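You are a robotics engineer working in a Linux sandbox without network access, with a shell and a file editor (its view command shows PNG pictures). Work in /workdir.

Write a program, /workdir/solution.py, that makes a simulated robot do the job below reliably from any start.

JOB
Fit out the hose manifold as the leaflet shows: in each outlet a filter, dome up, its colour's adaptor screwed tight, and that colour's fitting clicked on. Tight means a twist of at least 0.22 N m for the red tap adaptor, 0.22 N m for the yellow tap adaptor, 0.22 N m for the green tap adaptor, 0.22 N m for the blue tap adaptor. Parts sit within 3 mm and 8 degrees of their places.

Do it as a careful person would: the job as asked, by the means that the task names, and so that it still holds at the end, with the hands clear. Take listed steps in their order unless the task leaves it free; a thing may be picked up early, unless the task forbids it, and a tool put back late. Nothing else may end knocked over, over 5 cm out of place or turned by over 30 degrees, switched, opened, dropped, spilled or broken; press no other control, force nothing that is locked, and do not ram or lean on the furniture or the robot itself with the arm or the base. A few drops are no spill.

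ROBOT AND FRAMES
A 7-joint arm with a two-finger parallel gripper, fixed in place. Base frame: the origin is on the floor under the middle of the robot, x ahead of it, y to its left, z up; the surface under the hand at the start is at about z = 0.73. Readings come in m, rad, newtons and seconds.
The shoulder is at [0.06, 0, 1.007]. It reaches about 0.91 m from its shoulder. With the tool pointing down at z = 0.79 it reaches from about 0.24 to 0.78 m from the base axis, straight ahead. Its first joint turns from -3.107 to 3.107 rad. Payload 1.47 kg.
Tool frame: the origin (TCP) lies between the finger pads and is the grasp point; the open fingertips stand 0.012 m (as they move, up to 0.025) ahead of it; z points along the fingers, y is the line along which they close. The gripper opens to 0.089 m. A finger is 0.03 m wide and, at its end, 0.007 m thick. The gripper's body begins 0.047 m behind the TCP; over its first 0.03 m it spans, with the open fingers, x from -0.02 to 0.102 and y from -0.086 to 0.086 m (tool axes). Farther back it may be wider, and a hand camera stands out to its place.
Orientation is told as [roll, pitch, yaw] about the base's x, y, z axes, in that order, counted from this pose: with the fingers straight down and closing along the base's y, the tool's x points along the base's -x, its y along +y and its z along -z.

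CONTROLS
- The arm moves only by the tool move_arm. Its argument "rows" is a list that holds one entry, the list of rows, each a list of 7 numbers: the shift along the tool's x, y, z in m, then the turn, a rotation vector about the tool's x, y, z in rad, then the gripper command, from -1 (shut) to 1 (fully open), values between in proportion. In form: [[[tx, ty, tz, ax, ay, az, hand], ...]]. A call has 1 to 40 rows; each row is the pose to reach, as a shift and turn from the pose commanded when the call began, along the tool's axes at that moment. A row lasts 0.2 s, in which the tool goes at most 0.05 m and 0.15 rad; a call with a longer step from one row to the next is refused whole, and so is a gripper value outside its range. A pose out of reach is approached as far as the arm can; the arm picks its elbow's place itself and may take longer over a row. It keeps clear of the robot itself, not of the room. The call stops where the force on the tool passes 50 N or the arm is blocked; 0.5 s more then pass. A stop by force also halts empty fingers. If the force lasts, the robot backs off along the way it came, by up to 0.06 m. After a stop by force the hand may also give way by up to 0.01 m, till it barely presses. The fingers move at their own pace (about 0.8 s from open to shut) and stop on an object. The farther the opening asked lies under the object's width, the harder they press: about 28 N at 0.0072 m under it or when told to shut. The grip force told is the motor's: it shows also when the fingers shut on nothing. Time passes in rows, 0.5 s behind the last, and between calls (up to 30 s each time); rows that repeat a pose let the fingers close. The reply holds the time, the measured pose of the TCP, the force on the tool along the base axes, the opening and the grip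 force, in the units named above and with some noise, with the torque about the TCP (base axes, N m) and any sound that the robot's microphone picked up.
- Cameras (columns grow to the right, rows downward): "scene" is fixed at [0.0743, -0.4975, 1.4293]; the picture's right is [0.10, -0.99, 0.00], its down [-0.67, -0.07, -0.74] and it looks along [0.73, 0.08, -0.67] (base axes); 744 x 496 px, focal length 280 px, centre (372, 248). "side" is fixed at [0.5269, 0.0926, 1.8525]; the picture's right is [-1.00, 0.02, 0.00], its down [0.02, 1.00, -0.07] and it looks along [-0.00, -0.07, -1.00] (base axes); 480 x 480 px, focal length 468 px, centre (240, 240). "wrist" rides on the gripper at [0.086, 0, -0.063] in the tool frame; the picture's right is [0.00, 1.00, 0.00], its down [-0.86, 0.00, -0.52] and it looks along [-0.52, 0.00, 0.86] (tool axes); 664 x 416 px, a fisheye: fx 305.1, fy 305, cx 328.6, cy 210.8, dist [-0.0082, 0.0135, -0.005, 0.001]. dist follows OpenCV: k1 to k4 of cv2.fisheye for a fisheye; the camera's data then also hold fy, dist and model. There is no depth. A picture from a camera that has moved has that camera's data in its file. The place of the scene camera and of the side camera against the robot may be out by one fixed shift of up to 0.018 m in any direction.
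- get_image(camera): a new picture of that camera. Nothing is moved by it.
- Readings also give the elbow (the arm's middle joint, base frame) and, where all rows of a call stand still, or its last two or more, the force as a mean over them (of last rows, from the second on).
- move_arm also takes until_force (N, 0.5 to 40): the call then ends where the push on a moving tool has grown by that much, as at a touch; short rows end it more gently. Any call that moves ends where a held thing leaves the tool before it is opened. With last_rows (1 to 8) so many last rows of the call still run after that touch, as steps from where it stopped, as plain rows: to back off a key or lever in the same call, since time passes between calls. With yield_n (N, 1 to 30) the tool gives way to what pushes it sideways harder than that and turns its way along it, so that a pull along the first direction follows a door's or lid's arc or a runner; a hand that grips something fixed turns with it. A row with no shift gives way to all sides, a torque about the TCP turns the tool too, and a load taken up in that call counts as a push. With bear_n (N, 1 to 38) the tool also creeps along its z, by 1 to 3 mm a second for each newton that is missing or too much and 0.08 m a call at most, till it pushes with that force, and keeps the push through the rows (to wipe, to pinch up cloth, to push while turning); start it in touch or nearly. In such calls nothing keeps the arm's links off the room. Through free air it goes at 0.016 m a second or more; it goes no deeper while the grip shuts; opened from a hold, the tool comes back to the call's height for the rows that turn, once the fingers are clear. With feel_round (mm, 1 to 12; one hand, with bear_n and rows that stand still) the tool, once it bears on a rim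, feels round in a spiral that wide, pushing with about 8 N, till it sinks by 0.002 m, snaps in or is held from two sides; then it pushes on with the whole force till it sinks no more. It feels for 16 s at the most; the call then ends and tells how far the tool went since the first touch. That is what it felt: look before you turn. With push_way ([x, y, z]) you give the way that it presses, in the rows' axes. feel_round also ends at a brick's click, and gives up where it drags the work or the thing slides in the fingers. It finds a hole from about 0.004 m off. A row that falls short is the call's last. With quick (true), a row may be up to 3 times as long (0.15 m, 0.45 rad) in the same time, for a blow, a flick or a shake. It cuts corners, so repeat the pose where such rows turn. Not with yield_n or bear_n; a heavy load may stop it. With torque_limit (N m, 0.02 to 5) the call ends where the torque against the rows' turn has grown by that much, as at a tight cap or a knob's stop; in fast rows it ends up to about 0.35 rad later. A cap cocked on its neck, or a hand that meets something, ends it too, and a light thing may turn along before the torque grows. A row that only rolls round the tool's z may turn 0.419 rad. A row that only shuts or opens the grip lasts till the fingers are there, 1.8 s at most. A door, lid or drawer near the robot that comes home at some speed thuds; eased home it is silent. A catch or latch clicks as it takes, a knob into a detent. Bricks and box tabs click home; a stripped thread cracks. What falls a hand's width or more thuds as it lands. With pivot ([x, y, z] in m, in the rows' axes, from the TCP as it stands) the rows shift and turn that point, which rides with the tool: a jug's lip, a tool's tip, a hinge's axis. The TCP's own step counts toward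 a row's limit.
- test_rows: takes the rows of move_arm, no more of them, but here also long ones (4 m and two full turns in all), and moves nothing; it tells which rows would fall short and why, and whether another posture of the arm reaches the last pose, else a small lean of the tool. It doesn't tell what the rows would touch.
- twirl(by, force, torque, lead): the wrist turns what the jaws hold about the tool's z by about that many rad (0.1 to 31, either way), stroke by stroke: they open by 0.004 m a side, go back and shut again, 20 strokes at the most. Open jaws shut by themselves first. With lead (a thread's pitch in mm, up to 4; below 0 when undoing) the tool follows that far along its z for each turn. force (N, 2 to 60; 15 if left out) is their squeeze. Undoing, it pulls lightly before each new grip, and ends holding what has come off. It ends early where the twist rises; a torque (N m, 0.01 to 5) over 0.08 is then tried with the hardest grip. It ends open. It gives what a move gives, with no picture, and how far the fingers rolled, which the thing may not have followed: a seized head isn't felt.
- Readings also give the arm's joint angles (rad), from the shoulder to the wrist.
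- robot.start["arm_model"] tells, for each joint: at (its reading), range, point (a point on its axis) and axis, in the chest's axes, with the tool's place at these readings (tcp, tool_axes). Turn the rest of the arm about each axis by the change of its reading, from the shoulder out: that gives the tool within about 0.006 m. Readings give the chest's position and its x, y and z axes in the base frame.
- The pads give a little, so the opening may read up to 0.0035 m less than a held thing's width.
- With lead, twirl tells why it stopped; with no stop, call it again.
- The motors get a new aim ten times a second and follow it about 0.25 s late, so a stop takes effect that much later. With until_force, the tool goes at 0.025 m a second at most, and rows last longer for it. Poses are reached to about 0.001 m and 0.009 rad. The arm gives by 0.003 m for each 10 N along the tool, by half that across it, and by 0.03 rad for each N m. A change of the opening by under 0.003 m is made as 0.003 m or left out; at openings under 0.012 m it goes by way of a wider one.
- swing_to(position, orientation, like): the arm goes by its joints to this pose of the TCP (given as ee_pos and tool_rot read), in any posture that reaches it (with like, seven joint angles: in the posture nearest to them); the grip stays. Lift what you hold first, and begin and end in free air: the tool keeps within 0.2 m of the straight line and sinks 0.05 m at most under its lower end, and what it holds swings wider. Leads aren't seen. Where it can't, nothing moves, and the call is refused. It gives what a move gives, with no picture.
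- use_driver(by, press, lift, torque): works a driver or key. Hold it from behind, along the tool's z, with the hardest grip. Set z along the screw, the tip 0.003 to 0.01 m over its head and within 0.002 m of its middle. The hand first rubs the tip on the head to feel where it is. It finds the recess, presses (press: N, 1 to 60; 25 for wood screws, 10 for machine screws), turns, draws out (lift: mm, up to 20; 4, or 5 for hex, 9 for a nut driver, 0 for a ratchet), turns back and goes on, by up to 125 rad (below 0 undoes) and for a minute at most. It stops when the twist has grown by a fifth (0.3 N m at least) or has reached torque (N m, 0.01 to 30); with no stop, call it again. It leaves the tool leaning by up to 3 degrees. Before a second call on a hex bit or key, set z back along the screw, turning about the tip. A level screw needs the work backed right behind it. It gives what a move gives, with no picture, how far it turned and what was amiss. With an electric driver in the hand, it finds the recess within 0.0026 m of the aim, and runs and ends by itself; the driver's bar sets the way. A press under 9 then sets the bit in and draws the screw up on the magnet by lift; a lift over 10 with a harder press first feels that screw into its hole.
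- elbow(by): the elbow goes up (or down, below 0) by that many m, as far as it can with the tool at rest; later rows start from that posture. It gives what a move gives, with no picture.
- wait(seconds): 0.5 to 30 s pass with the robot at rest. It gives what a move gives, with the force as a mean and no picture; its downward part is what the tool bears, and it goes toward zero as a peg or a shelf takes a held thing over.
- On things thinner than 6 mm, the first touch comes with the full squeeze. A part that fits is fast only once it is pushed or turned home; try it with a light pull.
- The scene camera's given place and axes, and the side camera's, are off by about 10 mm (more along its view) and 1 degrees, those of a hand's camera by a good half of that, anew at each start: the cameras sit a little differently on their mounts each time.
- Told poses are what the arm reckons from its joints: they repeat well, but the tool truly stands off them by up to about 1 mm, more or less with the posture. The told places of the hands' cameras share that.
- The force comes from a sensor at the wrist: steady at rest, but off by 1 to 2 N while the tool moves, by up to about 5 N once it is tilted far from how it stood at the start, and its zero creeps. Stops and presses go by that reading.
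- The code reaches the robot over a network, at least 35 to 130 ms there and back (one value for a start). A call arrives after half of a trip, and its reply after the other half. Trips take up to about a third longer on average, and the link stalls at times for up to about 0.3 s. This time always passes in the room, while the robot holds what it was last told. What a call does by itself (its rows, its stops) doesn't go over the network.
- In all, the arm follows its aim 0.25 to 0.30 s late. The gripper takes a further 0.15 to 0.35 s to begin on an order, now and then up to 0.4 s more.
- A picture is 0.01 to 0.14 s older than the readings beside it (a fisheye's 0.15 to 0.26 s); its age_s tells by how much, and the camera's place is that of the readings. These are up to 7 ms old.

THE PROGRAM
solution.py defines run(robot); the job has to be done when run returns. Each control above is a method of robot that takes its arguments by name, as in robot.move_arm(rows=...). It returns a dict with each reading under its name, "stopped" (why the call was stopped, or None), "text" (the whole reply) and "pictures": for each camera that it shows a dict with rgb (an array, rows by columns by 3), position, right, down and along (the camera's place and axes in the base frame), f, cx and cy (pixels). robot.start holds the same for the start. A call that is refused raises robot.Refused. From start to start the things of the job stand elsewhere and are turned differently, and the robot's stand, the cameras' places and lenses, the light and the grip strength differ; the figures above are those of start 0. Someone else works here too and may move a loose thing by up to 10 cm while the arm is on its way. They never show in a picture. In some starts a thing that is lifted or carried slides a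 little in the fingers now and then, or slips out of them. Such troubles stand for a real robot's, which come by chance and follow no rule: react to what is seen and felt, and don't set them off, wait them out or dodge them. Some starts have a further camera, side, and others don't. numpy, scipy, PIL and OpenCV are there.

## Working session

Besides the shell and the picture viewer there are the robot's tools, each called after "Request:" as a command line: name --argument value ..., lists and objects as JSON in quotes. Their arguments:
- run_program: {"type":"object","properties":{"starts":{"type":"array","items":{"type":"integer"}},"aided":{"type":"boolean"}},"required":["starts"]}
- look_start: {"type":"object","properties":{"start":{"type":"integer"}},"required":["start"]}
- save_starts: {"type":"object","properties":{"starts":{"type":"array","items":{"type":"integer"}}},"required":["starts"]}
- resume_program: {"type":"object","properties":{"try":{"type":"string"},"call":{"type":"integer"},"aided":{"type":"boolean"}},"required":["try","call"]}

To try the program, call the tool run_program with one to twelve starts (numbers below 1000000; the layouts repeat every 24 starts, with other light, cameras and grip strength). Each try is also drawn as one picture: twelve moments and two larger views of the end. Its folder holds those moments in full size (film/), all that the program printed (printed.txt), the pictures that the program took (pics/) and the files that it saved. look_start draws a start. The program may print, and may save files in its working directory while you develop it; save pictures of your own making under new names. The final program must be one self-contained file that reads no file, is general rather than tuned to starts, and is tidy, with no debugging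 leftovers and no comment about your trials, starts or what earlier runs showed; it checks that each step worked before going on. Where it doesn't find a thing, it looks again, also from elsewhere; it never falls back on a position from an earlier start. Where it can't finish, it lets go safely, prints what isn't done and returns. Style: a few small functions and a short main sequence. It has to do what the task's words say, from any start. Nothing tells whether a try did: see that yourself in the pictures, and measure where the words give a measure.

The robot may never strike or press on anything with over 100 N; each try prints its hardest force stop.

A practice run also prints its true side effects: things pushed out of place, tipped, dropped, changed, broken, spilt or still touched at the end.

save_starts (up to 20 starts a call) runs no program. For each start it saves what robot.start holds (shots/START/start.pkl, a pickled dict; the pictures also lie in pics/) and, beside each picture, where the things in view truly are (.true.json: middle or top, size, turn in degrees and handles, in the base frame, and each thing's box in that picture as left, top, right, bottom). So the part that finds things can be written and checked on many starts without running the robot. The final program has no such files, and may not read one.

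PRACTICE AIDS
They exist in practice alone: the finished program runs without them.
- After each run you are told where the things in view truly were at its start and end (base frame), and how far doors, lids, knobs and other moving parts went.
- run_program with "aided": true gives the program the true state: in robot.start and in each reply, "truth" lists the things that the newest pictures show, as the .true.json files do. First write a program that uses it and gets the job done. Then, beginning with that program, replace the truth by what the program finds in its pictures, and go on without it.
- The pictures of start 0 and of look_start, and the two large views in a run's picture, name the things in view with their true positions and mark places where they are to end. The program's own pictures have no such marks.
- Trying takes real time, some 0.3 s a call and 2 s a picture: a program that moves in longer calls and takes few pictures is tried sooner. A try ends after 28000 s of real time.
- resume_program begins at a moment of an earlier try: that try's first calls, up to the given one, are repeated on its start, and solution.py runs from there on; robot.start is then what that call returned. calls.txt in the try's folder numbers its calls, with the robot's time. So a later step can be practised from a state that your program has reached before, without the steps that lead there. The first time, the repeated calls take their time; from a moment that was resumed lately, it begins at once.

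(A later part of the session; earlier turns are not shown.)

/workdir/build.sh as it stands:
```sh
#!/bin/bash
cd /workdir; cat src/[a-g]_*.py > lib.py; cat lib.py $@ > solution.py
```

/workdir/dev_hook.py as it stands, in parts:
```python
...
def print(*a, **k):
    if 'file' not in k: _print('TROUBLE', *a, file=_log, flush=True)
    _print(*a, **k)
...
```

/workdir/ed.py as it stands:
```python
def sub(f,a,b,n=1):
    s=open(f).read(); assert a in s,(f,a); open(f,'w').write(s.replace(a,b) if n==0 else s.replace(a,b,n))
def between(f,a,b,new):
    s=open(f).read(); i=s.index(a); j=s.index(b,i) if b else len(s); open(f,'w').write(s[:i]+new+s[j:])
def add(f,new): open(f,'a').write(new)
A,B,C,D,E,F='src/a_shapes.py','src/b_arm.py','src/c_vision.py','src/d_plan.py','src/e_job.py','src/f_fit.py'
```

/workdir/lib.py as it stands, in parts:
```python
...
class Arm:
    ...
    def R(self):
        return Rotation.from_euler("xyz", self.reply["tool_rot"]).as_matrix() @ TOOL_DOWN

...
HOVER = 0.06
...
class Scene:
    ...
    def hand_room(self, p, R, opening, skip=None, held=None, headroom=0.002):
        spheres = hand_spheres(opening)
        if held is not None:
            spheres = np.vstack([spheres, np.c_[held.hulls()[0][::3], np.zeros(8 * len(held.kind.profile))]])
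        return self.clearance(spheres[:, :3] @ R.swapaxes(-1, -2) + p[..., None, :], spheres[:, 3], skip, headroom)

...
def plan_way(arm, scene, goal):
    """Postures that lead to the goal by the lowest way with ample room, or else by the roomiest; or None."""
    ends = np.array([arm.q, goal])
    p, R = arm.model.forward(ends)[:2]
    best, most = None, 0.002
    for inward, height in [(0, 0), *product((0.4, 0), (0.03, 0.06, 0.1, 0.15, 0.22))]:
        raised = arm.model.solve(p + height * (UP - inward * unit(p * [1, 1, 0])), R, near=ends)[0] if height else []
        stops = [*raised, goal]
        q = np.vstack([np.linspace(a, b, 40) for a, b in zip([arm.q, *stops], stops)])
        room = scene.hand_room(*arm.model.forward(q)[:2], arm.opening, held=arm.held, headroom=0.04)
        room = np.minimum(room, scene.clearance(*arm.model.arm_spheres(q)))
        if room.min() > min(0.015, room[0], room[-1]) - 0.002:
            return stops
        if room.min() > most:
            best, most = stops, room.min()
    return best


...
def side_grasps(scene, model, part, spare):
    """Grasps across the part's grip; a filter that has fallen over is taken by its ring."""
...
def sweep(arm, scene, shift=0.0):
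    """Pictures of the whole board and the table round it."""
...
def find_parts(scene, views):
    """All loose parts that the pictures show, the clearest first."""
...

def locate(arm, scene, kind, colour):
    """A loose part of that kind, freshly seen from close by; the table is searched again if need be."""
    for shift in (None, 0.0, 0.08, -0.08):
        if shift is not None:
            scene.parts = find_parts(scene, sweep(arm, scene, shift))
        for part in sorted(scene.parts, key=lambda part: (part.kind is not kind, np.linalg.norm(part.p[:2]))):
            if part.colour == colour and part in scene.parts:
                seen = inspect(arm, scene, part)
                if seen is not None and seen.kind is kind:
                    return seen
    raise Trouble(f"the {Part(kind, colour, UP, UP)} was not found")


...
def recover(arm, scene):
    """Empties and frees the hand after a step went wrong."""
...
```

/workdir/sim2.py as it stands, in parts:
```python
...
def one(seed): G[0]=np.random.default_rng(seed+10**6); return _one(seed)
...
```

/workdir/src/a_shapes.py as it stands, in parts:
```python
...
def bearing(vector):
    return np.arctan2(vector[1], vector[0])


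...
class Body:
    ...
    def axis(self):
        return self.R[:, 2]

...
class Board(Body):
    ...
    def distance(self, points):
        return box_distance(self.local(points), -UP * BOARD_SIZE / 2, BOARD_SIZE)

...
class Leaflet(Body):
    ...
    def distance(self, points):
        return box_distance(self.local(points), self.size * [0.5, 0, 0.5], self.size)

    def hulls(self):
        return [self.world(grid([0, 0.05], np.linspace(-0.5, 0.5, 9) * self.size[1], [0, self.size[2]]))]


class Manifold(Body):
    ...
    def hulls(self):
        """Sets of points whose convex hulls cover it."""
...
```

```bash
cd /workdir && cat src/f_fit.py; cat sim.py | head -80; nproc
```

```text
# ---------------------------------------------------------------- fitting

THREAD_PITCH_MM, THREAD_ANGLE = 1.8, 36.0
TWIST, FINAL_TWIST = 0.3, 0.45
PUSH = 36.0


def stance_over(arm, scene, colour, p):
    """The hand's axes and posture for working at p on that outlet, with the manifold across the picture."""
    manifold, turns = scene.manifold, np.radians(np.arange(-180, 180, 15))
    R = tool_axes(bearing(-manifold.R[:, 1]) + turns)
    q, cost = workable(scene, arm.model, np.tile(p + 0.012 * UP, (len(R), 1)), R, UP, 0.055, rise=0.03)
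    best = np.argmin(cost + 0.6 * np.abs(np.sin(turns)) - 0.1 * np.cos(turns))
    if not np.isfinite(cost[best]):
        raise Trouble(f"no room to work on the {colour} outlet")
    return R[best], q[best]


def next_probe(offsets, heights):
    """Where to try next: first all round, then where the heights felt so far funnel down to."""
    if len(offsets) < 5:
        return np.vstack([np.zeros(3), circle(0.001, 0, 4)[0]])[len(offsets)]
    places = grid(np.linspace(-0.003, 0.003, 31), np.linspace(-0.003, 0.003, 31), [0])
    apart = np.linalg.norm(places[:, None] - offsets, axis=2)
    felt = np.maximum(heights, np.median(heights) - 0.0015)
    misfit = np.std(felt - 0.8 * apart, 1) + 0.05 * np.linalg.norm(places, axis=1)
    return places[np.argmin(misfit + (apart.min(1) < 0.00035))]


def place_in_outlet(arm, scene, colour, slack):
    """Lowers the held part into its outlet, trying round about till it stops less than `slack` short of home."""
    home = scene.manifold.home(arm.held.kind, colour)
    R, q = stance_over(arm, scene, colour, home.carried_by(scene.manifold).p + UP * arm.held.p[2])
    travel(arm, scene, q)
    view = arm.look()
    if sight_held(arm, view):
        raise Trouble(f"the {arm.held} has shifted in the fingers")
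    if not track_manifold(scene, [view]):
        raise Trouble("the manifold has moved")
    p = home.carried_by(scene.manifold).p - R @ arm.held.p
    clear = scene.manifold.top(OUTLET_X[colour]) - home.kind.home + 0.003
    offsets, heights = [], []
    for _ in range(14):
        offsets.append(next_probe(offsets, heights))
        heights.append(lower(arm, p + R @ offsets[-1], R, clear))
        if heights[-1] < -0.005:
            raise Trouble("the outlet was not felt")
        if heights[-1] < slack:
            scene.unchecked = home
            return
        expect_free(arm.move(np.r_[arm.aim.p[:2], p[2] + clear]))
    raise Trouble(f"the {arm.held} would not go into its place")


def check_seat(arm, scene):
    """Looks whether the part last put in sits at its place."""
    home = scene.unchecked
    place = home.carried_by(scene.manifold).p
    stances = [(bearing(-scene.manifold.R[:, 1]) + turn, lean, 0) for lean in (0.35, 0.0) for turn in (0, np.pi, 0.8, -0.8)]
    stances.sort(key=lambda stance: np.cos(stance[0] - bearing(place)) < -0.6)
    views = views_of(arm, scene, place, 0.19, stances, 2, 0.3)
    track_manifold(scene, views)
    seen = home.carried_by(scene.manifold)
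    share = refine(seen, views, [0.001] * 3 + [0.02] * 3, reaches=(3, 2, 2), screens=[scene.manifold])
    seen = seen.seen_from(scene.manifold)
    if share < (0.58 if home.kind is FILTER else 0.35) or np.linalg.norm(seen.p - home.p) > 0.003 or seen.axis[2] < 0.99:
        raise Trouble(f"the {seen} is not at its place")


def drop_filter(arm, scene, colour):
    place_in_outlet(arm, scene, colour, slack=0.009)
    let_go(arm, 0.034)


def twirl(arm, angle, torque):
    """Turns the adaptor in or out by up to that angle; tells whether the twist reached the torque, and how far it went."""
    turned = 0.0
    for by in np.diff(np.linspace(0, angle, 2 + int(abs(angle) / 20))):
        reply = arm.call("twirl", by=by, force=20, torque=torque, lead=np.copysign(THREAD_PITCH_MM, angle))
        turned += abs(reply["fingers rolled"])
        if reply["stopped"]:
            break
    return "torque asked" in str(reply["stopped"]), turned


def screw_adaptor(arm, scene, colour):
    place_in_outlet(arm, scene, colour, slack=0.008)
    arm.held = None
    tight, turned = twirl(arm, THREAD_ANGLE, TWIST)
    if not tight or turned < 10:
        raise Trouble("the adaptor did not run down to its seat")
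    if not twirl(arm, 0.4, FINAL_TWIST)[0] and not twirl(arm, 6, TWIST)[0]:
        raise Trouble("the adaptor did not stay tight")
    let_go(arm, 0.056)


def press(arm):
    """Pushes straight down, harder and harder, till there is a snap; then eases off."""
    arm.heard, steps, force = "", [], np.zeros(3)
    while not arm.heard and force[2] < PUSH and len(steps) < 14:
        steps.append(np.r_[np.r_[0.0003 * force[:2], -0.003] @ arm.R, 0, 0, 0])
        expect_free(arm.rows([steps[-1]] * 3))
        force = np.array(arm.reply["mean force"])
    arm.rows(-np.cumsum(steps[::-1], 0))


def holds_fast(arm):
    """Whether the gripped part resists a light pull."""
    height = arm.p[2]
    arm.rows([[0, 0, -0.003, 0, 0, 0]] * 4)
    pull, given = -arm.reply["mean force"][2], arm.p[2] - height
    arm.rows([[0, 0, 0.003, 0, 0, 0]] * 2)
    return pull > 2 and given < 0.0015


def click_fitting(arm, scene, colour):
    kind = arm.held.kind
    place_in_outlet(arm, scene, colour, slack=0.005)
    grip, R, foot = arm.p, arm.aim.R, arm.held.carried_by(arm.tool).foot
    shoulder, opening = (0.031, 0.0185) if kind is REDUCER else (kind.length, 0.01)
    top = foot + UP * (shoulder + fingertip(opening))
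    for _ in range(3):
        let_go(arm, grip_width(kind) + 0.02)
        arm.grip(opening)
        lower(arm, top, R)
        press(arm)
        expect_free(arm.move(grip + HOVER * UP, R, step=0.015))
        arm.grip(grip_width(kind) + 0.02)
        expect_free(arm.move(grip, R, step=0.005, until_force=6))
        close_on(arm, grip_width(kind))
        if holds_fast(arm):
            return let_go(arm, grip_width(kind) + 0.02)
    raise Trouble(f"the {kind.name} would not click on")


def take_out(arm, scene, colour):
    """Takes whatever looks wrong in the outlet back to the table; tells if it feels right after all."""
    part = scene.unchecked.carried_by(scene.manifold)
    kind, width = part.kind, grip_width(part.kind)
    p = part.foot + UP * (max(kind.tips, RIM_Z + 0.001 - kind.home) + fingertip(width))
    R, q = stance_over(arm, scene, colour, p)
    arm.grip(0.004 if kind is FILTER else width + 0.02)
    travel(arm, scene, q)
    if kind is FILTER:
        dome = lower(arm, part.foot + UP * (kind.length + fingertip(0.004)), R)
        expect_free(arm.move(arm.p + 0.03 * UP))
        if abs(dome) < 0.0015:
            return True
        arm.grip(width + 0.02)
    lower(arm, p + 0.006 * UP * (kind is not FILTER), R)
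    if squeeze(arm, width):
        if kind is ADAPTOR:
            twirl(arm, -THREAD_ANGLE, 1.5 * FINAL_TWIST)
        elif kind is not FILTER and holds_fast(arm):
            let_go(arm, width + 0.02)
            return True
        arm.held = part.at([0, 0, fingertip(width) + kind.tips - kind.length / 2], -UP)
    scene.unchecked = None
    recover(arm, scene)
    return False


def fit(arm, scene, kind, colour):
    """Fits one part, unless an earlier attempt turns out to have done so."""
    if scene.unchecked is None or not take_out(arm, scene, colour):
        steady_manifold(arm, scene)
        fetch(arm, scene, kind, scene.manifold.home(kind, colour).colour)
        insert = drop_filter if kind is FILTER else screw_adaptor if kind is ADAPTOR else click_fitting
        insert(arm, scene, colour)
        check_seat(arm, scene)
    scene.manifold.fitted.append(scene.unchecked)
    scene.unchecked, scene.blocked, scene.laid, scene.leeway = None, [], [], 0.0


def put_right(arm, scene, kind, colour):
    """Gets ready for an attempt by another way; a part that was lost over its outlet may have fallen in."""
    scene.blocked.append(scene.goal)
    home = scene.manifold.home(kind, colour)
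    over_outlet = np.linalg.norm((scene.manifold.world(home.p) - arm.p)[:2]) < 0.03
    if over_outlet and arm.held is not None and not arm.gripping:
        scene.unchecked = home
    recover(arm, scene)


# ---------------------------------------------------------------- the job

def persist(task, tries, step, repair, *arguments):
    """Tries the step till it goes through, with the repair after each failure."""
    for attempt in range(tries):
        try:
            if attempt:
                repair(*arguments)
            return step(*arguments)
        except (Trouble, ValueError, IndexError, cv2.error) as trouble:
            print(f"{task}: {trouble}")
    raise Trouble(f"{tries} attempts at the {task} failed")


def withdraw(arm):
    """Leaves the hand open and clear above the table."""
    if arm.held is not None and arm.gripping:
        arm.move(arm.p - 0.2 * UP, step=0.005, until_force=3)
    arm.grip(FULL_OPENING if arm.opening > 0.07 else arm.opening + 0.015)
    arm.move(np.r_[0.85 * arm.p[:2], TABLE_Z + 0.3] if arm.p[2] > TABLE_Z + 0.15 else arm.p + 0.12 * UP, until_force=15)


def run(robot):
    arm = Arm(robot)
    to_do = {f"{kind.name} of the {colour} outlet": (kind, colour) for kind, colour in STEPS}
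    try:
        scene = persist("survey", 3, survey, withdraw, arm)
        for task, step in list(to_do.items()):
            persist(task, 10, fit, put_right, arm, scene, *step)
            del to_do[task]
        print("All four outlets are fitted out.")
    except Trouble as trouble:
        print(f"Stopped, as {trouble}. Not done: {', '.join(to_do)}.")
    finally:
        withdraw(arm)
"""Kinematic dry run of the planner on random layouts."""
import sys, pickle, time, glob
import lib
from lib import *
from dev import cp
np.set_printoptions(precision=3, suppress=True, linewidth=160)
class Refused(Exception): pass
class Fake:
    Refused=Refused
    def __init__(s,start): s.start=start
class SimArm(Arm):
    width=None
    def call(self, control, aim=None, **a):
        aim=aim or self.aim
        r=dict(self.reply); r['stopped']=None
        if control=='swing_to': q=np.array(a['like'])
        elif control=='move_arm':
            q=self.q
            if np.linalg.norm(aim.p-self.p)>1e-6 or np.linalg.norm(rotvec(aim.R.T@self.R))>1e-6:
                q,ok=self.model.solve(aim.p,aim.R,near=self.q); q=q[0]
                if not ok[0]:
                    e=np.linalg.norm(self.model.pose(q).p-aim.p)
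                    if e>0.004: self.notes.append(f'short {e:.3f} in {sys._getframe(3).f_code.co_name}')
        else: q=self.q
        r['joint angles']=q; r['ee_pos']=aim.p; r['tool_rot']=Rotation.from_matrix(aim.R@TOOL_DOWN).as_euler('xyz')
        if self.width is not None and self.asked>self.width: self.width=None
        r['gripper_width']=self.asked if self.width is None else self.width
        r['finger_force']=0 if self.width is None else 20
        r['mean force']=[0,0,0]
        self.reply,self.aim=r,aim; self.count+=1
        return r
    def look(self): self.looks+=1; return 'view'
def squeeze(arm,width): arm.width=width-0.0005; arm.grip(width-0.006); return True
def inspect(arm, scene, part):
    stances = [(bearing(part.p) + turn, lean, roll) for turn in (0, 0.6, -0.6, 1.3, -1.3)
               for lean, roll in ((0.5, 0.28), (0.5, -0.28), (0.15, 0), (0.8, 0.25), (0.8, -0.25), (0.5, 0))]
    views = views_of(arm, scene, part.p, 0.19, stances, 2, 0.4) or views_of(arm, scene, part.p, 0.28, stances, 2, 0.4)
    if len(views)<2: arm.notes.append(f'{len(views)} views of {part} {part.p}')
    if not views: return None
    scene.parts.remove(part); seen=settle(scene,part); scene.parts.insert(0,seen)
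    return seen
def settle(scene,part):
    a=part.axis
    if a[2]>0.7: a=UP
    elif part.kind is FILTER: a=unit(a*[1,1,0])*np.sin(2.05)+UP*np.cos(2.05)
    else: a=unit(a*[1,1,0])
    return part.at([*part.p[:2],scene.floor(part.p)+part.depth(a)],a)
def refine(body,views,*a,**k): return 1.0 if views else 0.0
def lower(arm,p,R,slow=0.007):
    arm.move(np.r_[p[:2],arm.p[2]],R); arm.move(p); return 0.0
_plan_move=plan_move
def plan_move(scene,model,part):
    r=_plan_move(scene,model,part); ARM.relays+=1
    if r is None: ARM.notes.append(f'no move for {part} {part.p} {part.axis}')
    return r
for k,v in dict(squeeze=squeeze,inspect=inspect,refine=refine,likeness=lambda *a:1.0,sight_held=lambda *a:False,lower=lower,press=lambda a:None,holds_fast=lambda a:True,
    twirl=lambda arm,angle,t:(True,20),find_manifold=lambda *a:None,find_parts=lambda scene,views:scene.parts,plan_move=plan_move).items(): setattr(lib,k,v)
def layout(seed):
    g=np.random.default_rng(seed); u=g.uniform
    yaw=np.radians(u(-6,6)); F=Body([u(.56,.65),u(-.09,.21),0.742],yawed(yaw))
    board=Board(F.p,yawed(yaw+np.pi/2))
    while True:
        m=Manifold(F.world([u(-.17,-.03),u(-.2,.31),0]),yawed(u(-np.pi,np.pi)))
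        if .45<m.p[0]<.6 and board.inset(m.p)>-0.01: break
    lf=Leaflet(F.world([u(.19,.25),u(-.1,.1),-.012]),yawed(yaw)@rot([0,LEAFLET_LEAN,0]),.42)
    s=Scene(board,m,lf,F.p[1]+np.array([-.6,.6]))
    for kind,colour in STEPS:
        colour='black' if kind is FILTER else colour
        while True:
            a=UP if kind in (FILTER,END_STOP) else yawed(u(0,7))[:,0]
            p=F.world([u(-.16,.22) if u()<.2 else u(-.08,.15),u(-.39,.39),0])
            part=settle(s,Part(kind,colour,p,a)); h=part.hulls()[0]
            if np.hypot(*p[:2])>.89 or m.distance(h).min()<.012 or lf.distance(h).min()<.015 or np.ptp(s.floor(h))>0: continue
            if all(np.linalg.norm(o.p-part.p)>.047 and o.distance(h).min()>.008 for o in s.parts): break
        s.parts.append(part)
    return s
def one(seed):
    global ARM
    start=pickle.load(open(f'shots/{seed%24}/start.pkl','rb'))
    ARM=arm=SimArm(Fake(start)); arm.notes=[]; arm.count=arm.looks=arm.relays=0
2
```

```bash
cd /workdir && cat > e.py <<'EOF'
from ed import *
sub(E,'''def locate(arm, scene, kind, colour):
    """A loose part of that kind, freshly seen from close by; the table is searched again if need be."""
    for shift in (None, 0.0, 0.08, -0.08):
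        if shift is not None:
            scene.parts = find_parts(scene, sweep(arm, scene, shift))
''','''def search(arm, scene, shift=0.0):
    """Looks over the table again; a part that isn't seen this time still counts as being in the way."""
    found = find_parts(scene, sweep(arm, scene, shift))
    scene.parts = found + [part for part in scene.parts if all(np.linalg.norm(part.p - new.p) > 0.02 for new in found)]


def locate(arm, scene, kind, colour):
    """A loose part of that kind, freshly seen from close by; the table is searched again if need be."""
    for shift in (None, 0.0, 0.08, -0.08):
        if shift is not None:
            search(arm, scene, shift)
''')
sub(F,'''        scene.unchecked = home
    recover(arm, scene)
''','''        scene.unchecked = home
    recover(arm, scene)
    if scene.unchecked is None:
        search(arm, scene)
''')
sub(D,'min(0.015, room[0], room[-1])','min(0.025, room[0], room[-1])')
EOF
python3 e.py && ./build.sh && sed -n 80,140p sim.py
```

```text
    ARM=arm=SimArm(Fake(start)); arm.notes=[]; arm.count=arm.looks=arm.relays=0
    scene=layout(seed); t=time.time(); done=0
    lib.print=lambda *a:arm.notes.append(' '.join(map(str,a)))
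    R=tool_axes(0,.35); arm.swing(arm.model.solve([.42,.05,1.17]-R@CAMERA_AT,R)[0][0])
    try:
        for kind,colour in STEPS:
            persist(f'{kind.name}/{colour}',10,fit,put_right,arm,scene,kind,colour); done+=1
    except Trouble as e: arm.notes.append(str(e))
    print(seed,'OK' if done==12 else f'FAIL {done}','relays',arm.relays,'looks',arm.looks,round(time.time()-t),'s',[n for n in dict.fromkeys(arm.notes) if not n.endswith('drop')][-4:],flush=True)
    return arm,scene
if __name__=='__main__':
    for seed in range(*map(int,sys.argv[1:])): one(seed)
```

```bash
cd /workdir && (OMP_NUM_THREADS=1 timeout 540 python3 sim.py 0 12 > s1.txt 2>&1 & OMP_NUM_THREADS=1 timeout 540 python3 sim2.py 20 32 > s2.txt 2>&1 & wait); cut -c1-260 s1.txt s2.txt; cat sim2.py
```

```text
0 OK relays 8 looks 108 14 s []
1 OK relays 10 looks 116 16 s []
2 OK relays 13 looks 124 24 s []
3 OK relays 10 looks 116 12 s []
4 OK relays 13 looks 124 18 s []
5 OK relays 12 looks 124 21 s []
6 OK relays 9 looks 112 7 s []
7 OK relays 12 looks 124 9 s []
8 OK relays 9 looks 107 14 s ['1 views of green end stop [0.645 0.311 0.758]']
9 OK relays 12 looks 120 9 s []
10 OK relays 9 looks 112 14 s []
11 OK relays 12 looks 124 20 s []
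20 OK relays 13 looks 168 17 s []
21 OK relays 16 looks 180 20 s []
22 OK relays 15 looks 176 22 s []
23 OK relays 19 looks 202 29 s ['no move for blue adaptor [ 0.729 -0.07   0.765] [ 0. -0. -1.]', 'adaptor/blue: no way to take the blue adaptor']
24 FAIL 5 relays 12 looks 163 18 s ['no move for yellow adaptor [0.5   0.172 0.765] [ 0. -0. -1.]', 'adaptor/yellow: no way to take the yellow adaptor', '10 attempts at the adaptor/yellow failed']
25 OK relays 13 looks 168 18 s []
26 OK relays 17 looks 207 19 s ['no move for blue adaptor [ 0.573 -0.15   0.765] [ 0. -0. -1.]', 'adaptor/blue: no way to take the blue adaptor', 'no move for yellow reducer [ 0.693 -0.18   0.768] [ 0. -0. -1.]', 'reducer/yellow: no way to take the yellow redu
27 OK relays 12 looks 168 14 s []
28 OK relays 12 looks 133 20 s []
29 OK relays 12 looks 164 18 s []
30 OK relays 11 looks 160 13 s []
31 OK relays 22 looks 224 14 s ['no move for filter [0.443 0.274 0.75 ] [-0.857 -0.23  -0.461]', 'filter/yellow: no way to take the filter']
"""As sim.py, with parts dropped at random."""
from sim import *
import sim
G=[None]
_pick=lib.pick
def pick(arm,scene,part,grasp):
    _pick(arm,scene,part,grasp); g=G[0]; u=g.uniform
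    if u()<0.2 and arm.__dict__.setdefault('drops',0)<4:
        arm.drops+=1
        for _ in range(1000):
            c=scene.manifold.world([u(-.15,.15),0,0]) if u()<.6 else part.p
            p=c+yawed(u(0,7))[:,0]*u(0,.12); r=u()
            new=settle(scene,Part(part.kind,part.colour,p,UP if r<.15 else yawed(u(0,7))[:,0]))
            if r>.9: new=new.at([*p[:2],scene.floor(p)+part.kind.length/2],-UP)
            h=new.hulls()[0]
            if np.hypot(*p[:2])>.88 or scene.manifold.distance(h).min()<.001 or scene.leaflet.distance(h).min()<.002 or np.ptp(scene.floor(h))>0: continue
            if all(o.distance(h).min()>.001 and np.linalg.norm(o.p-new.p)>.025 for o in scene.parts): break
        scene.parts.append(new); arm.width=None; arm.held=None
        raise Trouble('drop')
lib.pick=pick
_settle=sim.settle
sim.settle=lambda scene,part: part if part.axis[2]<-.99 else _settle(scene,part)
_one=one
def one(seed): G[0]=np.random.default_rng(seed+10**6); return _one(seed)
if __name__=='__main__':
    for seed in range(*map(int,sys.argv[1:])): one(seed)
```

```bash
cd /workdir && cat > t.py <<'EOF'
from sim2 import *
import sim2
arm,scene=sim2.one(24)
m=scene.manifold
print(m.p,bearing(m.R[:,0]),[str(f) for f in m.fitted])
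for p in scene.parts:
    print(p,p.p,p.axis,(p.p-m.p)@m.R, m.distance(p.hulls()[0]).min())
p=[p for p in scene.parts if p.axis[2]<-.9][0]
scene.blocked=[]
for lee in (0,0.003):
  scene.leeway=lee
  for spare in (0.013,0.007):
    o=side_grasps(scene,arm.model,p,spare)
    print(lee,spare,len(o),sorted(set(round(np.degrees(np.arctan2((p.axis@g.R)[0],-(p.axis@g.R)[2]))) for c,g in o)))
EOF
OMP_NUM_THREADS=1 python3 t.py; sed -n 1,140p src/a_shapes.py
```

```text
24 FAIL 5 relays 12 looks 163 22 s ['no move for yellow adaptor [0.5   0.172 0.765] [ 0. -0. -1.]', 'adaptor/yellow: no way to take the yellow adaptor', '10 attempts at the adaptor/yellow failed']
[0.541 0.134 0.742] 0.9614570610815509 ['filter', 'filter', 'filter', 'filter', 'red adaptor']
yellow adaptor [0.5   0.172 0.765] [ 0. -0. -1.] [0.008 0.055 0.023] 0.001946208382665314
green adaptor [0.559 0.334 0.76 ] [0.248 0.969 0.   ] [0.175 0.1   0.018] 0.03418277140091741
blue adaptor [0.733 0.324 0.76 ] [-0.932 -0.364 -0.   ] [ 0.266 -0.049  0.018] 0.08171921286876407
red coupler [ 0.529 -0.23   0.758] [-0.568  0.823  0.   ] [-0.305 -0.199  0.016] 0.1823299770811087
yellow reducer [ 0.668 -0.114  0.758] [ 0.31  -0.951 -0.   ] [-0.13  -0.246  0.016] 0.17105301858349484
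green end stop [ 0.566 -0.107  0.758] [0. 0. 1.] [-0.183 -0.158  0.016] 0.0994150189950962
blue coupler [0.663 0.374 0.758] [ 0.945 -0.327 -0.   ] [0.267 0.037 0.016] 0.08383831450201867
0 0.013 0 []
0 0.007 0 []
0.003 0.013 0 []
0.003 0.007 0 []
"""Fit out the hose manifold: four filters, then four tap adaptors, then four fittings.

The hand camera is calibrated on the manifold, and everything is located by fitting its outline to
the pictures. Parts that lie on their side or far away are first stood up within easy reach.
Lengths are in metres, angles in radians.
"""
from collections import namedtuple
from itertools import product

import cv2
import numpy as np
from scipy.optimize import least_squares
from scipy.spatial.transform import Rotation

# ---------------------------------------------------------------- shapes

UP = np.array([0.0, 0.0, 1.0])
TABLE_Z = 0.73
BOARD_SIZE = np.array([0.8, 0.32, 0.012])
LEAFLET_SIZE, LEAFLET_LEAN = np.array([0.15, 0.42, 0.3]), 0.4
COLOURS = ("red", "yellow", "green", "blue")

# The manifold's frame lies under its plate, midway between the outlets; x runs from red to blue.
OUTLET_X = dict(zip(COLOURS, (-0.105, -0.035, 0.035, 0.105)))
PLATE_SIZE = np.array([0.324, 0.09, 0.016])
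TAG_Y, TAG_Z, TAG_HALF = -0.033, 0.0165, (0.016, 0.009)
BAR_WIDTH, BAR_TOP = 0.032, 0.047
SEAT_Z, RIM_Z = 0.046, 0.058
HOLE_R, BORE_R, RIM_R = 0.0077, 0.0143, 0.018

# A part is a stack of sections (from, to, lower radius, upper radius, is grey) and is held by one of them.
# Its profile and its marks are circles (height, radius). Fitted, its foot is at `home` on the manifold.
Kind = namedtuple("Kind", "name sections grip length profile marks home tips")


def make_kind(name, sections, grip, marks, home, tips):
    """All in millimetres; `tips` is how far above the foot the fingertips hold it for fitting."""
    sections = [(*(np.array(s[:4]) / 1000), s[4]) for s in sections]
    profile = np.array(list(dict.fromkeys(c for h0, h1, r0, r1, _ in sections for c in ((h0, r0), (h1, r1)))))
    return Kind(name, sections, sections[grip], profile[-1, 0], profile, np.array(marks) / 1000, home / 1000, tips / 1000)


SLEEVE, SOCKET = [(0, 24, 15.7, 15.7, False), (24, 31, 13, 13, True)], [(0, 9.6)]
FILTER = make_kind("filter", [(0, 1.8, 12.4, 12.4, False), (1.8, 12.1, 7.1, 7.1, True), (12.1, 14.9, 7.1, 4.5, True)], 1, [], 46, 5.5)
ADAPTOR = make_kind("adaptor", [(0, 9.8, 12.5, 12.5, False), (9.8, 25.2, 17.6, 17.6, False), (25.2, 44.5, 7.8, 7.8, False),
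                                (44.5, 46.5, 7.8, 5.6, False)], 1, [(0, 8.2), (39.5, 7.8), (41.7, 7.8), (46.5, 4.8)], 48.5, 13)
COUPLER = make_kind("coupler", SLEEVE + [(31, 48.5, 14.1, 14.1, False), (48.5, 50, 14.1, 12.4, False)],
                    0, SOCKET + [(50, 8.1)], 76, 6)
REDUCER = make_kind("reducer", SLEEVE + [(31, 35, 8, 8, False), (35, 37.8, 8, 3.3, False), (37.8, 51.5, 3.3, 3.3, False)],
                    0, SOCKET, 76, 6)
END_STOP = make_kind("end stop", [(0, 27, 15.8, 15.8, False), (27, 31.5, 15.8, 12, False)], 0, SOCKET, 76, 6)
FITTING = dict(zip(COLOURS, (COUPLER, REDUCER, END_STOP, COUPLER)))
STEPS = [*product((FILTER, ADAPTOR), COLOURS), *((FITTING[colour], colour) for colour in COLOURS)]


class Trouble(Exception):
    """A step did not work out."""


def unit(v):
    v = np.asarray(v, float)
    return v / np.maximum(np.linalg.norm(v, axis=-1, keepdims=True), 1e-12)


def rot(vector):
    return Rotation.from_rotvec(vector).as_matrix()


def rotvec(matrix):
    return Rotation.from_matrix(matrix).as_rotvec()


def yawed(angle):
    return rot(np.multiply.outer(angle, UP))


def bearing(vector):
    return np.arctan2(vector[1], vector[0])


def angle_between(a, b):
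    return np.arccos(np.clip(np.sum(unit(a) * unit(b), -1), -1, 1))


def turn_onto(a, b):
    """The shortest rotation that takes direction a to direction b."""
    return rot(unit(np.cross(a, b) + [1e-9, 0, 0]) * angle_between(a, b)[..., None])


def grid(*ranges):
    return np.stack(np.meshgrid(*ranges, indexing="ij"), -1).reshape(-1, len(ranges))


def circle(radius, z, count):
    """Points on a level circle round the z axis, and their tangents."""
    a = np.linspace(0, 2 * np.pi, count, endpoint=False)
    return np.c_[radius * np.cos(a), radius * np.sin(a), 0 * a + z], np.c_[-np.sin(a), np.cos(a), 0 * a]


def rectangle(middle, half, step):
    """Points on the sides of a level rectangle, and their tangents."""
    pieces = []
    for k in (0, 1):
        along, across = np.eye(3)[k], np.eye(3)[1 - k]
        t, side = grid(np.linspace(-0.8, 0.8, int(2 * half[k] / step)) * half[k], [-half[1 - k], half[1 - k]]).T
        pieces.append((middle + np.outer(t, along) + np.outer(side, across), np.tile(along, (len(t), 1))))
    return joined(pieces)


def joined(pieces):
    return tuple(np.concatenate(column) for column in zip(*pieces))


def outside_by(excess):
    """Signed distance to a solid, from how far a point exceeds each of its extents."""
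    return np.linalg.norm(np.maximum(excess, 0), axis=-1) + np.minimum(excess.max(-1), 0)


def box_distance(points, middle, size):
    return outside_by(np.abs(points - middle) - np.asarray(size) / 2)


def cylinder_distance(points, radius, z0, z1):
    return outside_by(np.stack([np.hypot(points[..., 0], points[..., 1]) - radius,
                                np.abs(points[..., 2] - (z0 + z1) / 2) - (z1 - z0) / 2], -1))


class Body:
    """A rigid thing with its origin p and axes R in the base frame."""

    def __init__(self, p, R):
        self.p, self.R = np.array(p, float), np.array(R, float)

    def local(self, points):
        return (points - self.p) @ self.R

    def world(self, points):
        return np.asarray(points) @ self.R.T + self.p

    @property
```

```bash
cd /workdir && cat >> t.py <<'EOF'
import lib
_w=lib.workable
def w(scene,model,p_,R,way,opening,skip=None,rise=HOVER):
    room = np.min([scene.hand_room(p_ + back * way, R, opening, skip) for back in (0, rise / 3, rise)], 0)
    k=np.argsort(-room)[:6]
    print(len(p_),room[k],R[k,2,2], (p_[k]-m.p)@m.R)
    return _w(scene,model,p_,R,way,opening,skip,rise)
lib.workable=w
side_grasps(scene,arm.model,p,0.007)
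EOF
OMP_NUM_THREADS=1 python3 t.py | tail -12; sed -n 140,260p src/a_shapes.py; grep -n "def hand_spheres" -A28 src/b_arm.py
```

```text
green end stop [ 0.566 -0.107  0.758] [0. 0. 1.] [-0.183 -0.158  0.016] 0.0994150189950962
blue coupler [0.663 0.374 0.758] [ 0.945 -0.327 -0.   ] [0.267 0.037 0.016] 0.08383831450201867
0 0.013 0 []
0 0.007 0 []
0.003 0.013 0 []
0.003 0.007 0 []
288 [-0.004 -0.004 -0.004 -0.004 -0.005 -0.005] [-0.866 -0.866 -0.866 -0.866 -0.5   -0.5  ] [[0.008 0.057 0.033]
 [0.009 0.057 0.033]
 [0.008 0.057 0.033]
 [0.009 0.057 0.033]
 [0.008 0.059 0.031]
 [0.009 0.059 0.031]]
    @property
    def axis(self):
        return self.R[:, 2]

    def hides(self, points, eye):
        """Which of these points (own frame) the body itself hides from the eye."""
        steps = np.arange(0.001, 0.07, 0.0012)[:, None]
        return self.contains(points[:, None] + unit(eye - points)[:, None] * steps).any(1)


class Board(Body):
    """Its origin is the middle of its top."""

    def outline(self, eye):
        return rectangle(np.zeros(3), BOARD_SIZE / 2, 0.012)

    def distance(self, points):
        return box_distance(self.local(points), -UP * BOARD_SIZE / 2, BOARD_SIZE)

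    def inset(self, points):
        """How far inside the board's edge the points are, seen from above."""
        return -outside_by(np.abs(self.local(points)[..., :2]) - BOARD_SIZE[:2] / 2)


class Leaflet(Body):
    """Its origin is the middle of its front foot edge; x points into it, z up its face."""

    def __init__(self, p, R, width):
        super().__init__(p, R)
        self.size = np.array([LEAFLET_SIZE[0], width, LEAFLET_SIZE[2]])

    def distance(self, points):
        return box_distance(self.local(points), self.size * [0.5, 0, 0.5], self.size)

    def hulls(self):
        return [self.world(grid([0, 0.05], np.linspace(-0.5, 0.5, 9) * self.size[1], [0, self.size[2]]))]


class Manifold(Body):
    """The parts fitted to it are given in its own frame."""

    def __init__(self, p, R, fitted=()):
        super().__init__(p, R)
        self.fitted = list(fitted)

    def home(self, kind, colour):
        """A part of that kind as it sits in that outlet, in the manifold's frame."""
        middle = [OUTLET_X[colour], 0, kind.home + kind.length / 2]
        return Part(kind, "black" if kind is FILTER else colour, middle, UP)

    def top(self, x):
        return max([RIM_Z] + [part.p[2] - part.base[2] for part in self.fitted if abs(part.p[0] - x) < 0.02])

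    def contains(self, points):
        solid = box_distance(points, UP * BAR_TOP / 2, [0.27, BAR_WIDTH, BAR_TOP]) < 0
        for x in OUTLET_X.values():
            r, z = np.hypot(points[..., 0] - x, points[..., 1]), points[..., 2]
            solid |= (r < RIM_R - 0.0005) & (z < RIM_Z - 0.001)
            solid &= ~((r < BORE_R) & (z > SEAT_Z - 0.002))
        for part in self.fitted:
            solid |= part.contains(part.local(points))
        return solid

    def outline(self, eye):
        pieces = []
        for x in OUTLET_X.values():
            pieces.append(rectangle(np.array([x, TAG_Y, TAG_Z]), TAG_HALF, 0.003))
            rings = [circle(BORE_R, RIM_Z - 0.0007, 16), circle(RIM_R - 0.0002, RIM_Z - 0.0007, 16), circle(HOLE_R, SEAT_Z, 24)]
            shown = 3 if self.top(x) == RIM_Z else 2 if self.top(x) < RIM_Z + 0.01 else 0
            pieces += [(points + [x, 0, 0], tangents) for points, tangents in rings[:shown]]
        for part in self.fitted:
            if part.kind is not FILTER:
                points, tangents = part.outline(part.local(eye))
                pieces.append((part.world(points[::3]), tangents[::3] @ part.R.T))
        points, tangents = joined(pieces)
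        seen = ~self.hides(points, eye)
        return points[seen], tangents[seen]

    def distance(self, points):
        points = self.local(points)
        solids = [box_distance(points, UP * PLATE_SIZE / 2, PLATE_SIZE),
                  box_distance(points, [-0.015, 0, BAR_TOP / 2], [0.3, BAR_WIDTH, BAR_TOP])]
        solids += [cylinder_distance(points - [x, 0, 0], RIM_R, 0, self.top(x)) for x in OUTLET_X.values()]
        return np.min(solids, 0)

    def hulls(self):
        """Sets of points whose convex hulls cover it."""
        hulls = [grid([x, x + 0.081], [-0.046, 0.046], [0, 0.017]) for x in (-0.162, -0.081, 0, 0.081)]
        hulls += [grid([x, x + 0.077], [-0.02, 0.02], [0, BAR_TOP + 0.002]) for x in (-0.17, -0.093, -0.016, 0.061)]
        hulls += [np.vstack([circle(0.021, z, 10)[0] for z in (0.02, self.top(x) + 0.002)]) + [x, 0, 0]
                  for x in OUTLET_X.values()]
        return [self.world(hull) for hull in hulls]


class Part(Body):
    """Its origin is midway along its axis, which points to the end that is uppermost once fitted."""

    def __init__(self, kind, colour, p, axis):
        super().__init__(p, turn_onto(UP, axis))
        self.kind, self.colour = kind, colour
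        self.base = -UP * kind.length / 2

    def __str__(self):
        return self.kind.name if self.kind is FILTER else f"{self.colour} {self.kind.name}"

    def at(self, p, axis):
        return Part(self.kind, self.colour, p, axis)

    def seen_from(self, frame):
        """This part in the frame's own coordinates."""
        return self.at(frame.local(self.p), self.axis @ frame.R)

    def carried_by(self, frame):
        """This part, given in the frame's coordinates, in the base frame."""
        return self.at(frame.world(self.p), frame.R @ self.axis)

    @property
    def foot(self):
        return self.world(self.base)

    def hulls(self):
19:def hand_spheres(opening):
20-    """Rows of x, y, z, radius that cover the hand and wrist, in the tool frame."""
21-    tip, face = fingertip(opening), opening / 2
22-    side = [(x, face + outer * (0.007 + 0.15 * back), tip - back, 0.0)
23-            for x, outer, back in grid([-0.015, -0.005, 0.005, 0.015], [0, 1], [0, 0.01, 0.025, 0.04])]
24-    side += [(x, y, -0.057, 0.011) for x, y in grid([-0.014, 0.014], [0.012, 0.043])]
25-    side += [(0, face + 0.02, tip - 0.06, 0.02), (0, 0.054 + 0.45 * face, -0.056, 0.013), (0, 0.027, -0.082, 0.033),
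26-             (0, 0.02, -0.112, 0.039), (0, 0.014, -0.14, 0.044), (-0.048, 0.005, -0.093, 0.017), (-0.048, 0.005, -0.111, 0.017)]
27-    middle = [(0.097, 0, -0.082, 0.027), (0.06, 0, -0.105, 0.015), (0, 0, -0.172, 0.06)]
28-    middle += [(0, 0, -z, 0.052) for z in (0.21, 0.25, 0.29)]
29-    return np.vstack([side, np.array(side) * [1, -1, 1, 1], middle])
30-
31-
32-class Kinematics:
33-    """The arm's model, worked on many postures at once."""
34-
35-    def __init__(self, start):
36-        model, axes, origin = start["arm_model"], np.array(start["chest axes"]), np.array(start["chest position"])
37-        self.at = np.array(model["at"])
38-        self.low, self.high = np.array(model["range"]).T
39-        self.points, self.axes = model["point"] @ axes + origin, unit(model["axis"] @ axes)
40-        self.tcp, self.tool = model["tcp"] @ axes + origin, rot(rotvec((model["tool_axes"] @ axes).T))
41-        self.shoulder = self.points[1]
42-
43-    def forward(self, q):
44-        """TCP, tool axes, and a point on each joint's axis with that axis."""
45-        R, shift, points, axes = np.tile(np.eye(3), (len(q), 1, 1)), 0.0, [], []
46-        for j in range(7):
47-            points.append(R @ self.points[j] + shift)
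```

```bash
cd /workdir && ./build.sh && cp solution.py final_037.py && python3 -m pyflakes solution.py 2>/dev/null; python3 -c "import ast;ast.parse(open('solution.py').read())" && diff final_033.py solution.py
```

```text
931c931
<         if room.min() > min(0.015, room[0], room[-1]) - 0.002:
---
>         if room.min() > min(0.025, room[0], room[-1]) - 0.002:
1247a1248,1253
> def search(arm, scene, shift=0.0):
>     """Looks over the table again; a part that isn't seen this time still counts as being in the way."""
>     found = find_parts(scene, sweep(arm, scene, shift))
>     scene.parts = found + [part for part in scene.parts if all(np.linalg.norm(part.p - new.p) > 0.02 for new in found)]
> 
> 
1252c1258
<             scene.parts = find_parts(scene, sweep(arm, scene, shift))
---
>             search(arm, scene, shift)
1623a1630,1631
>     if scene.unchecked is None:
>         search(arm, scene)
```

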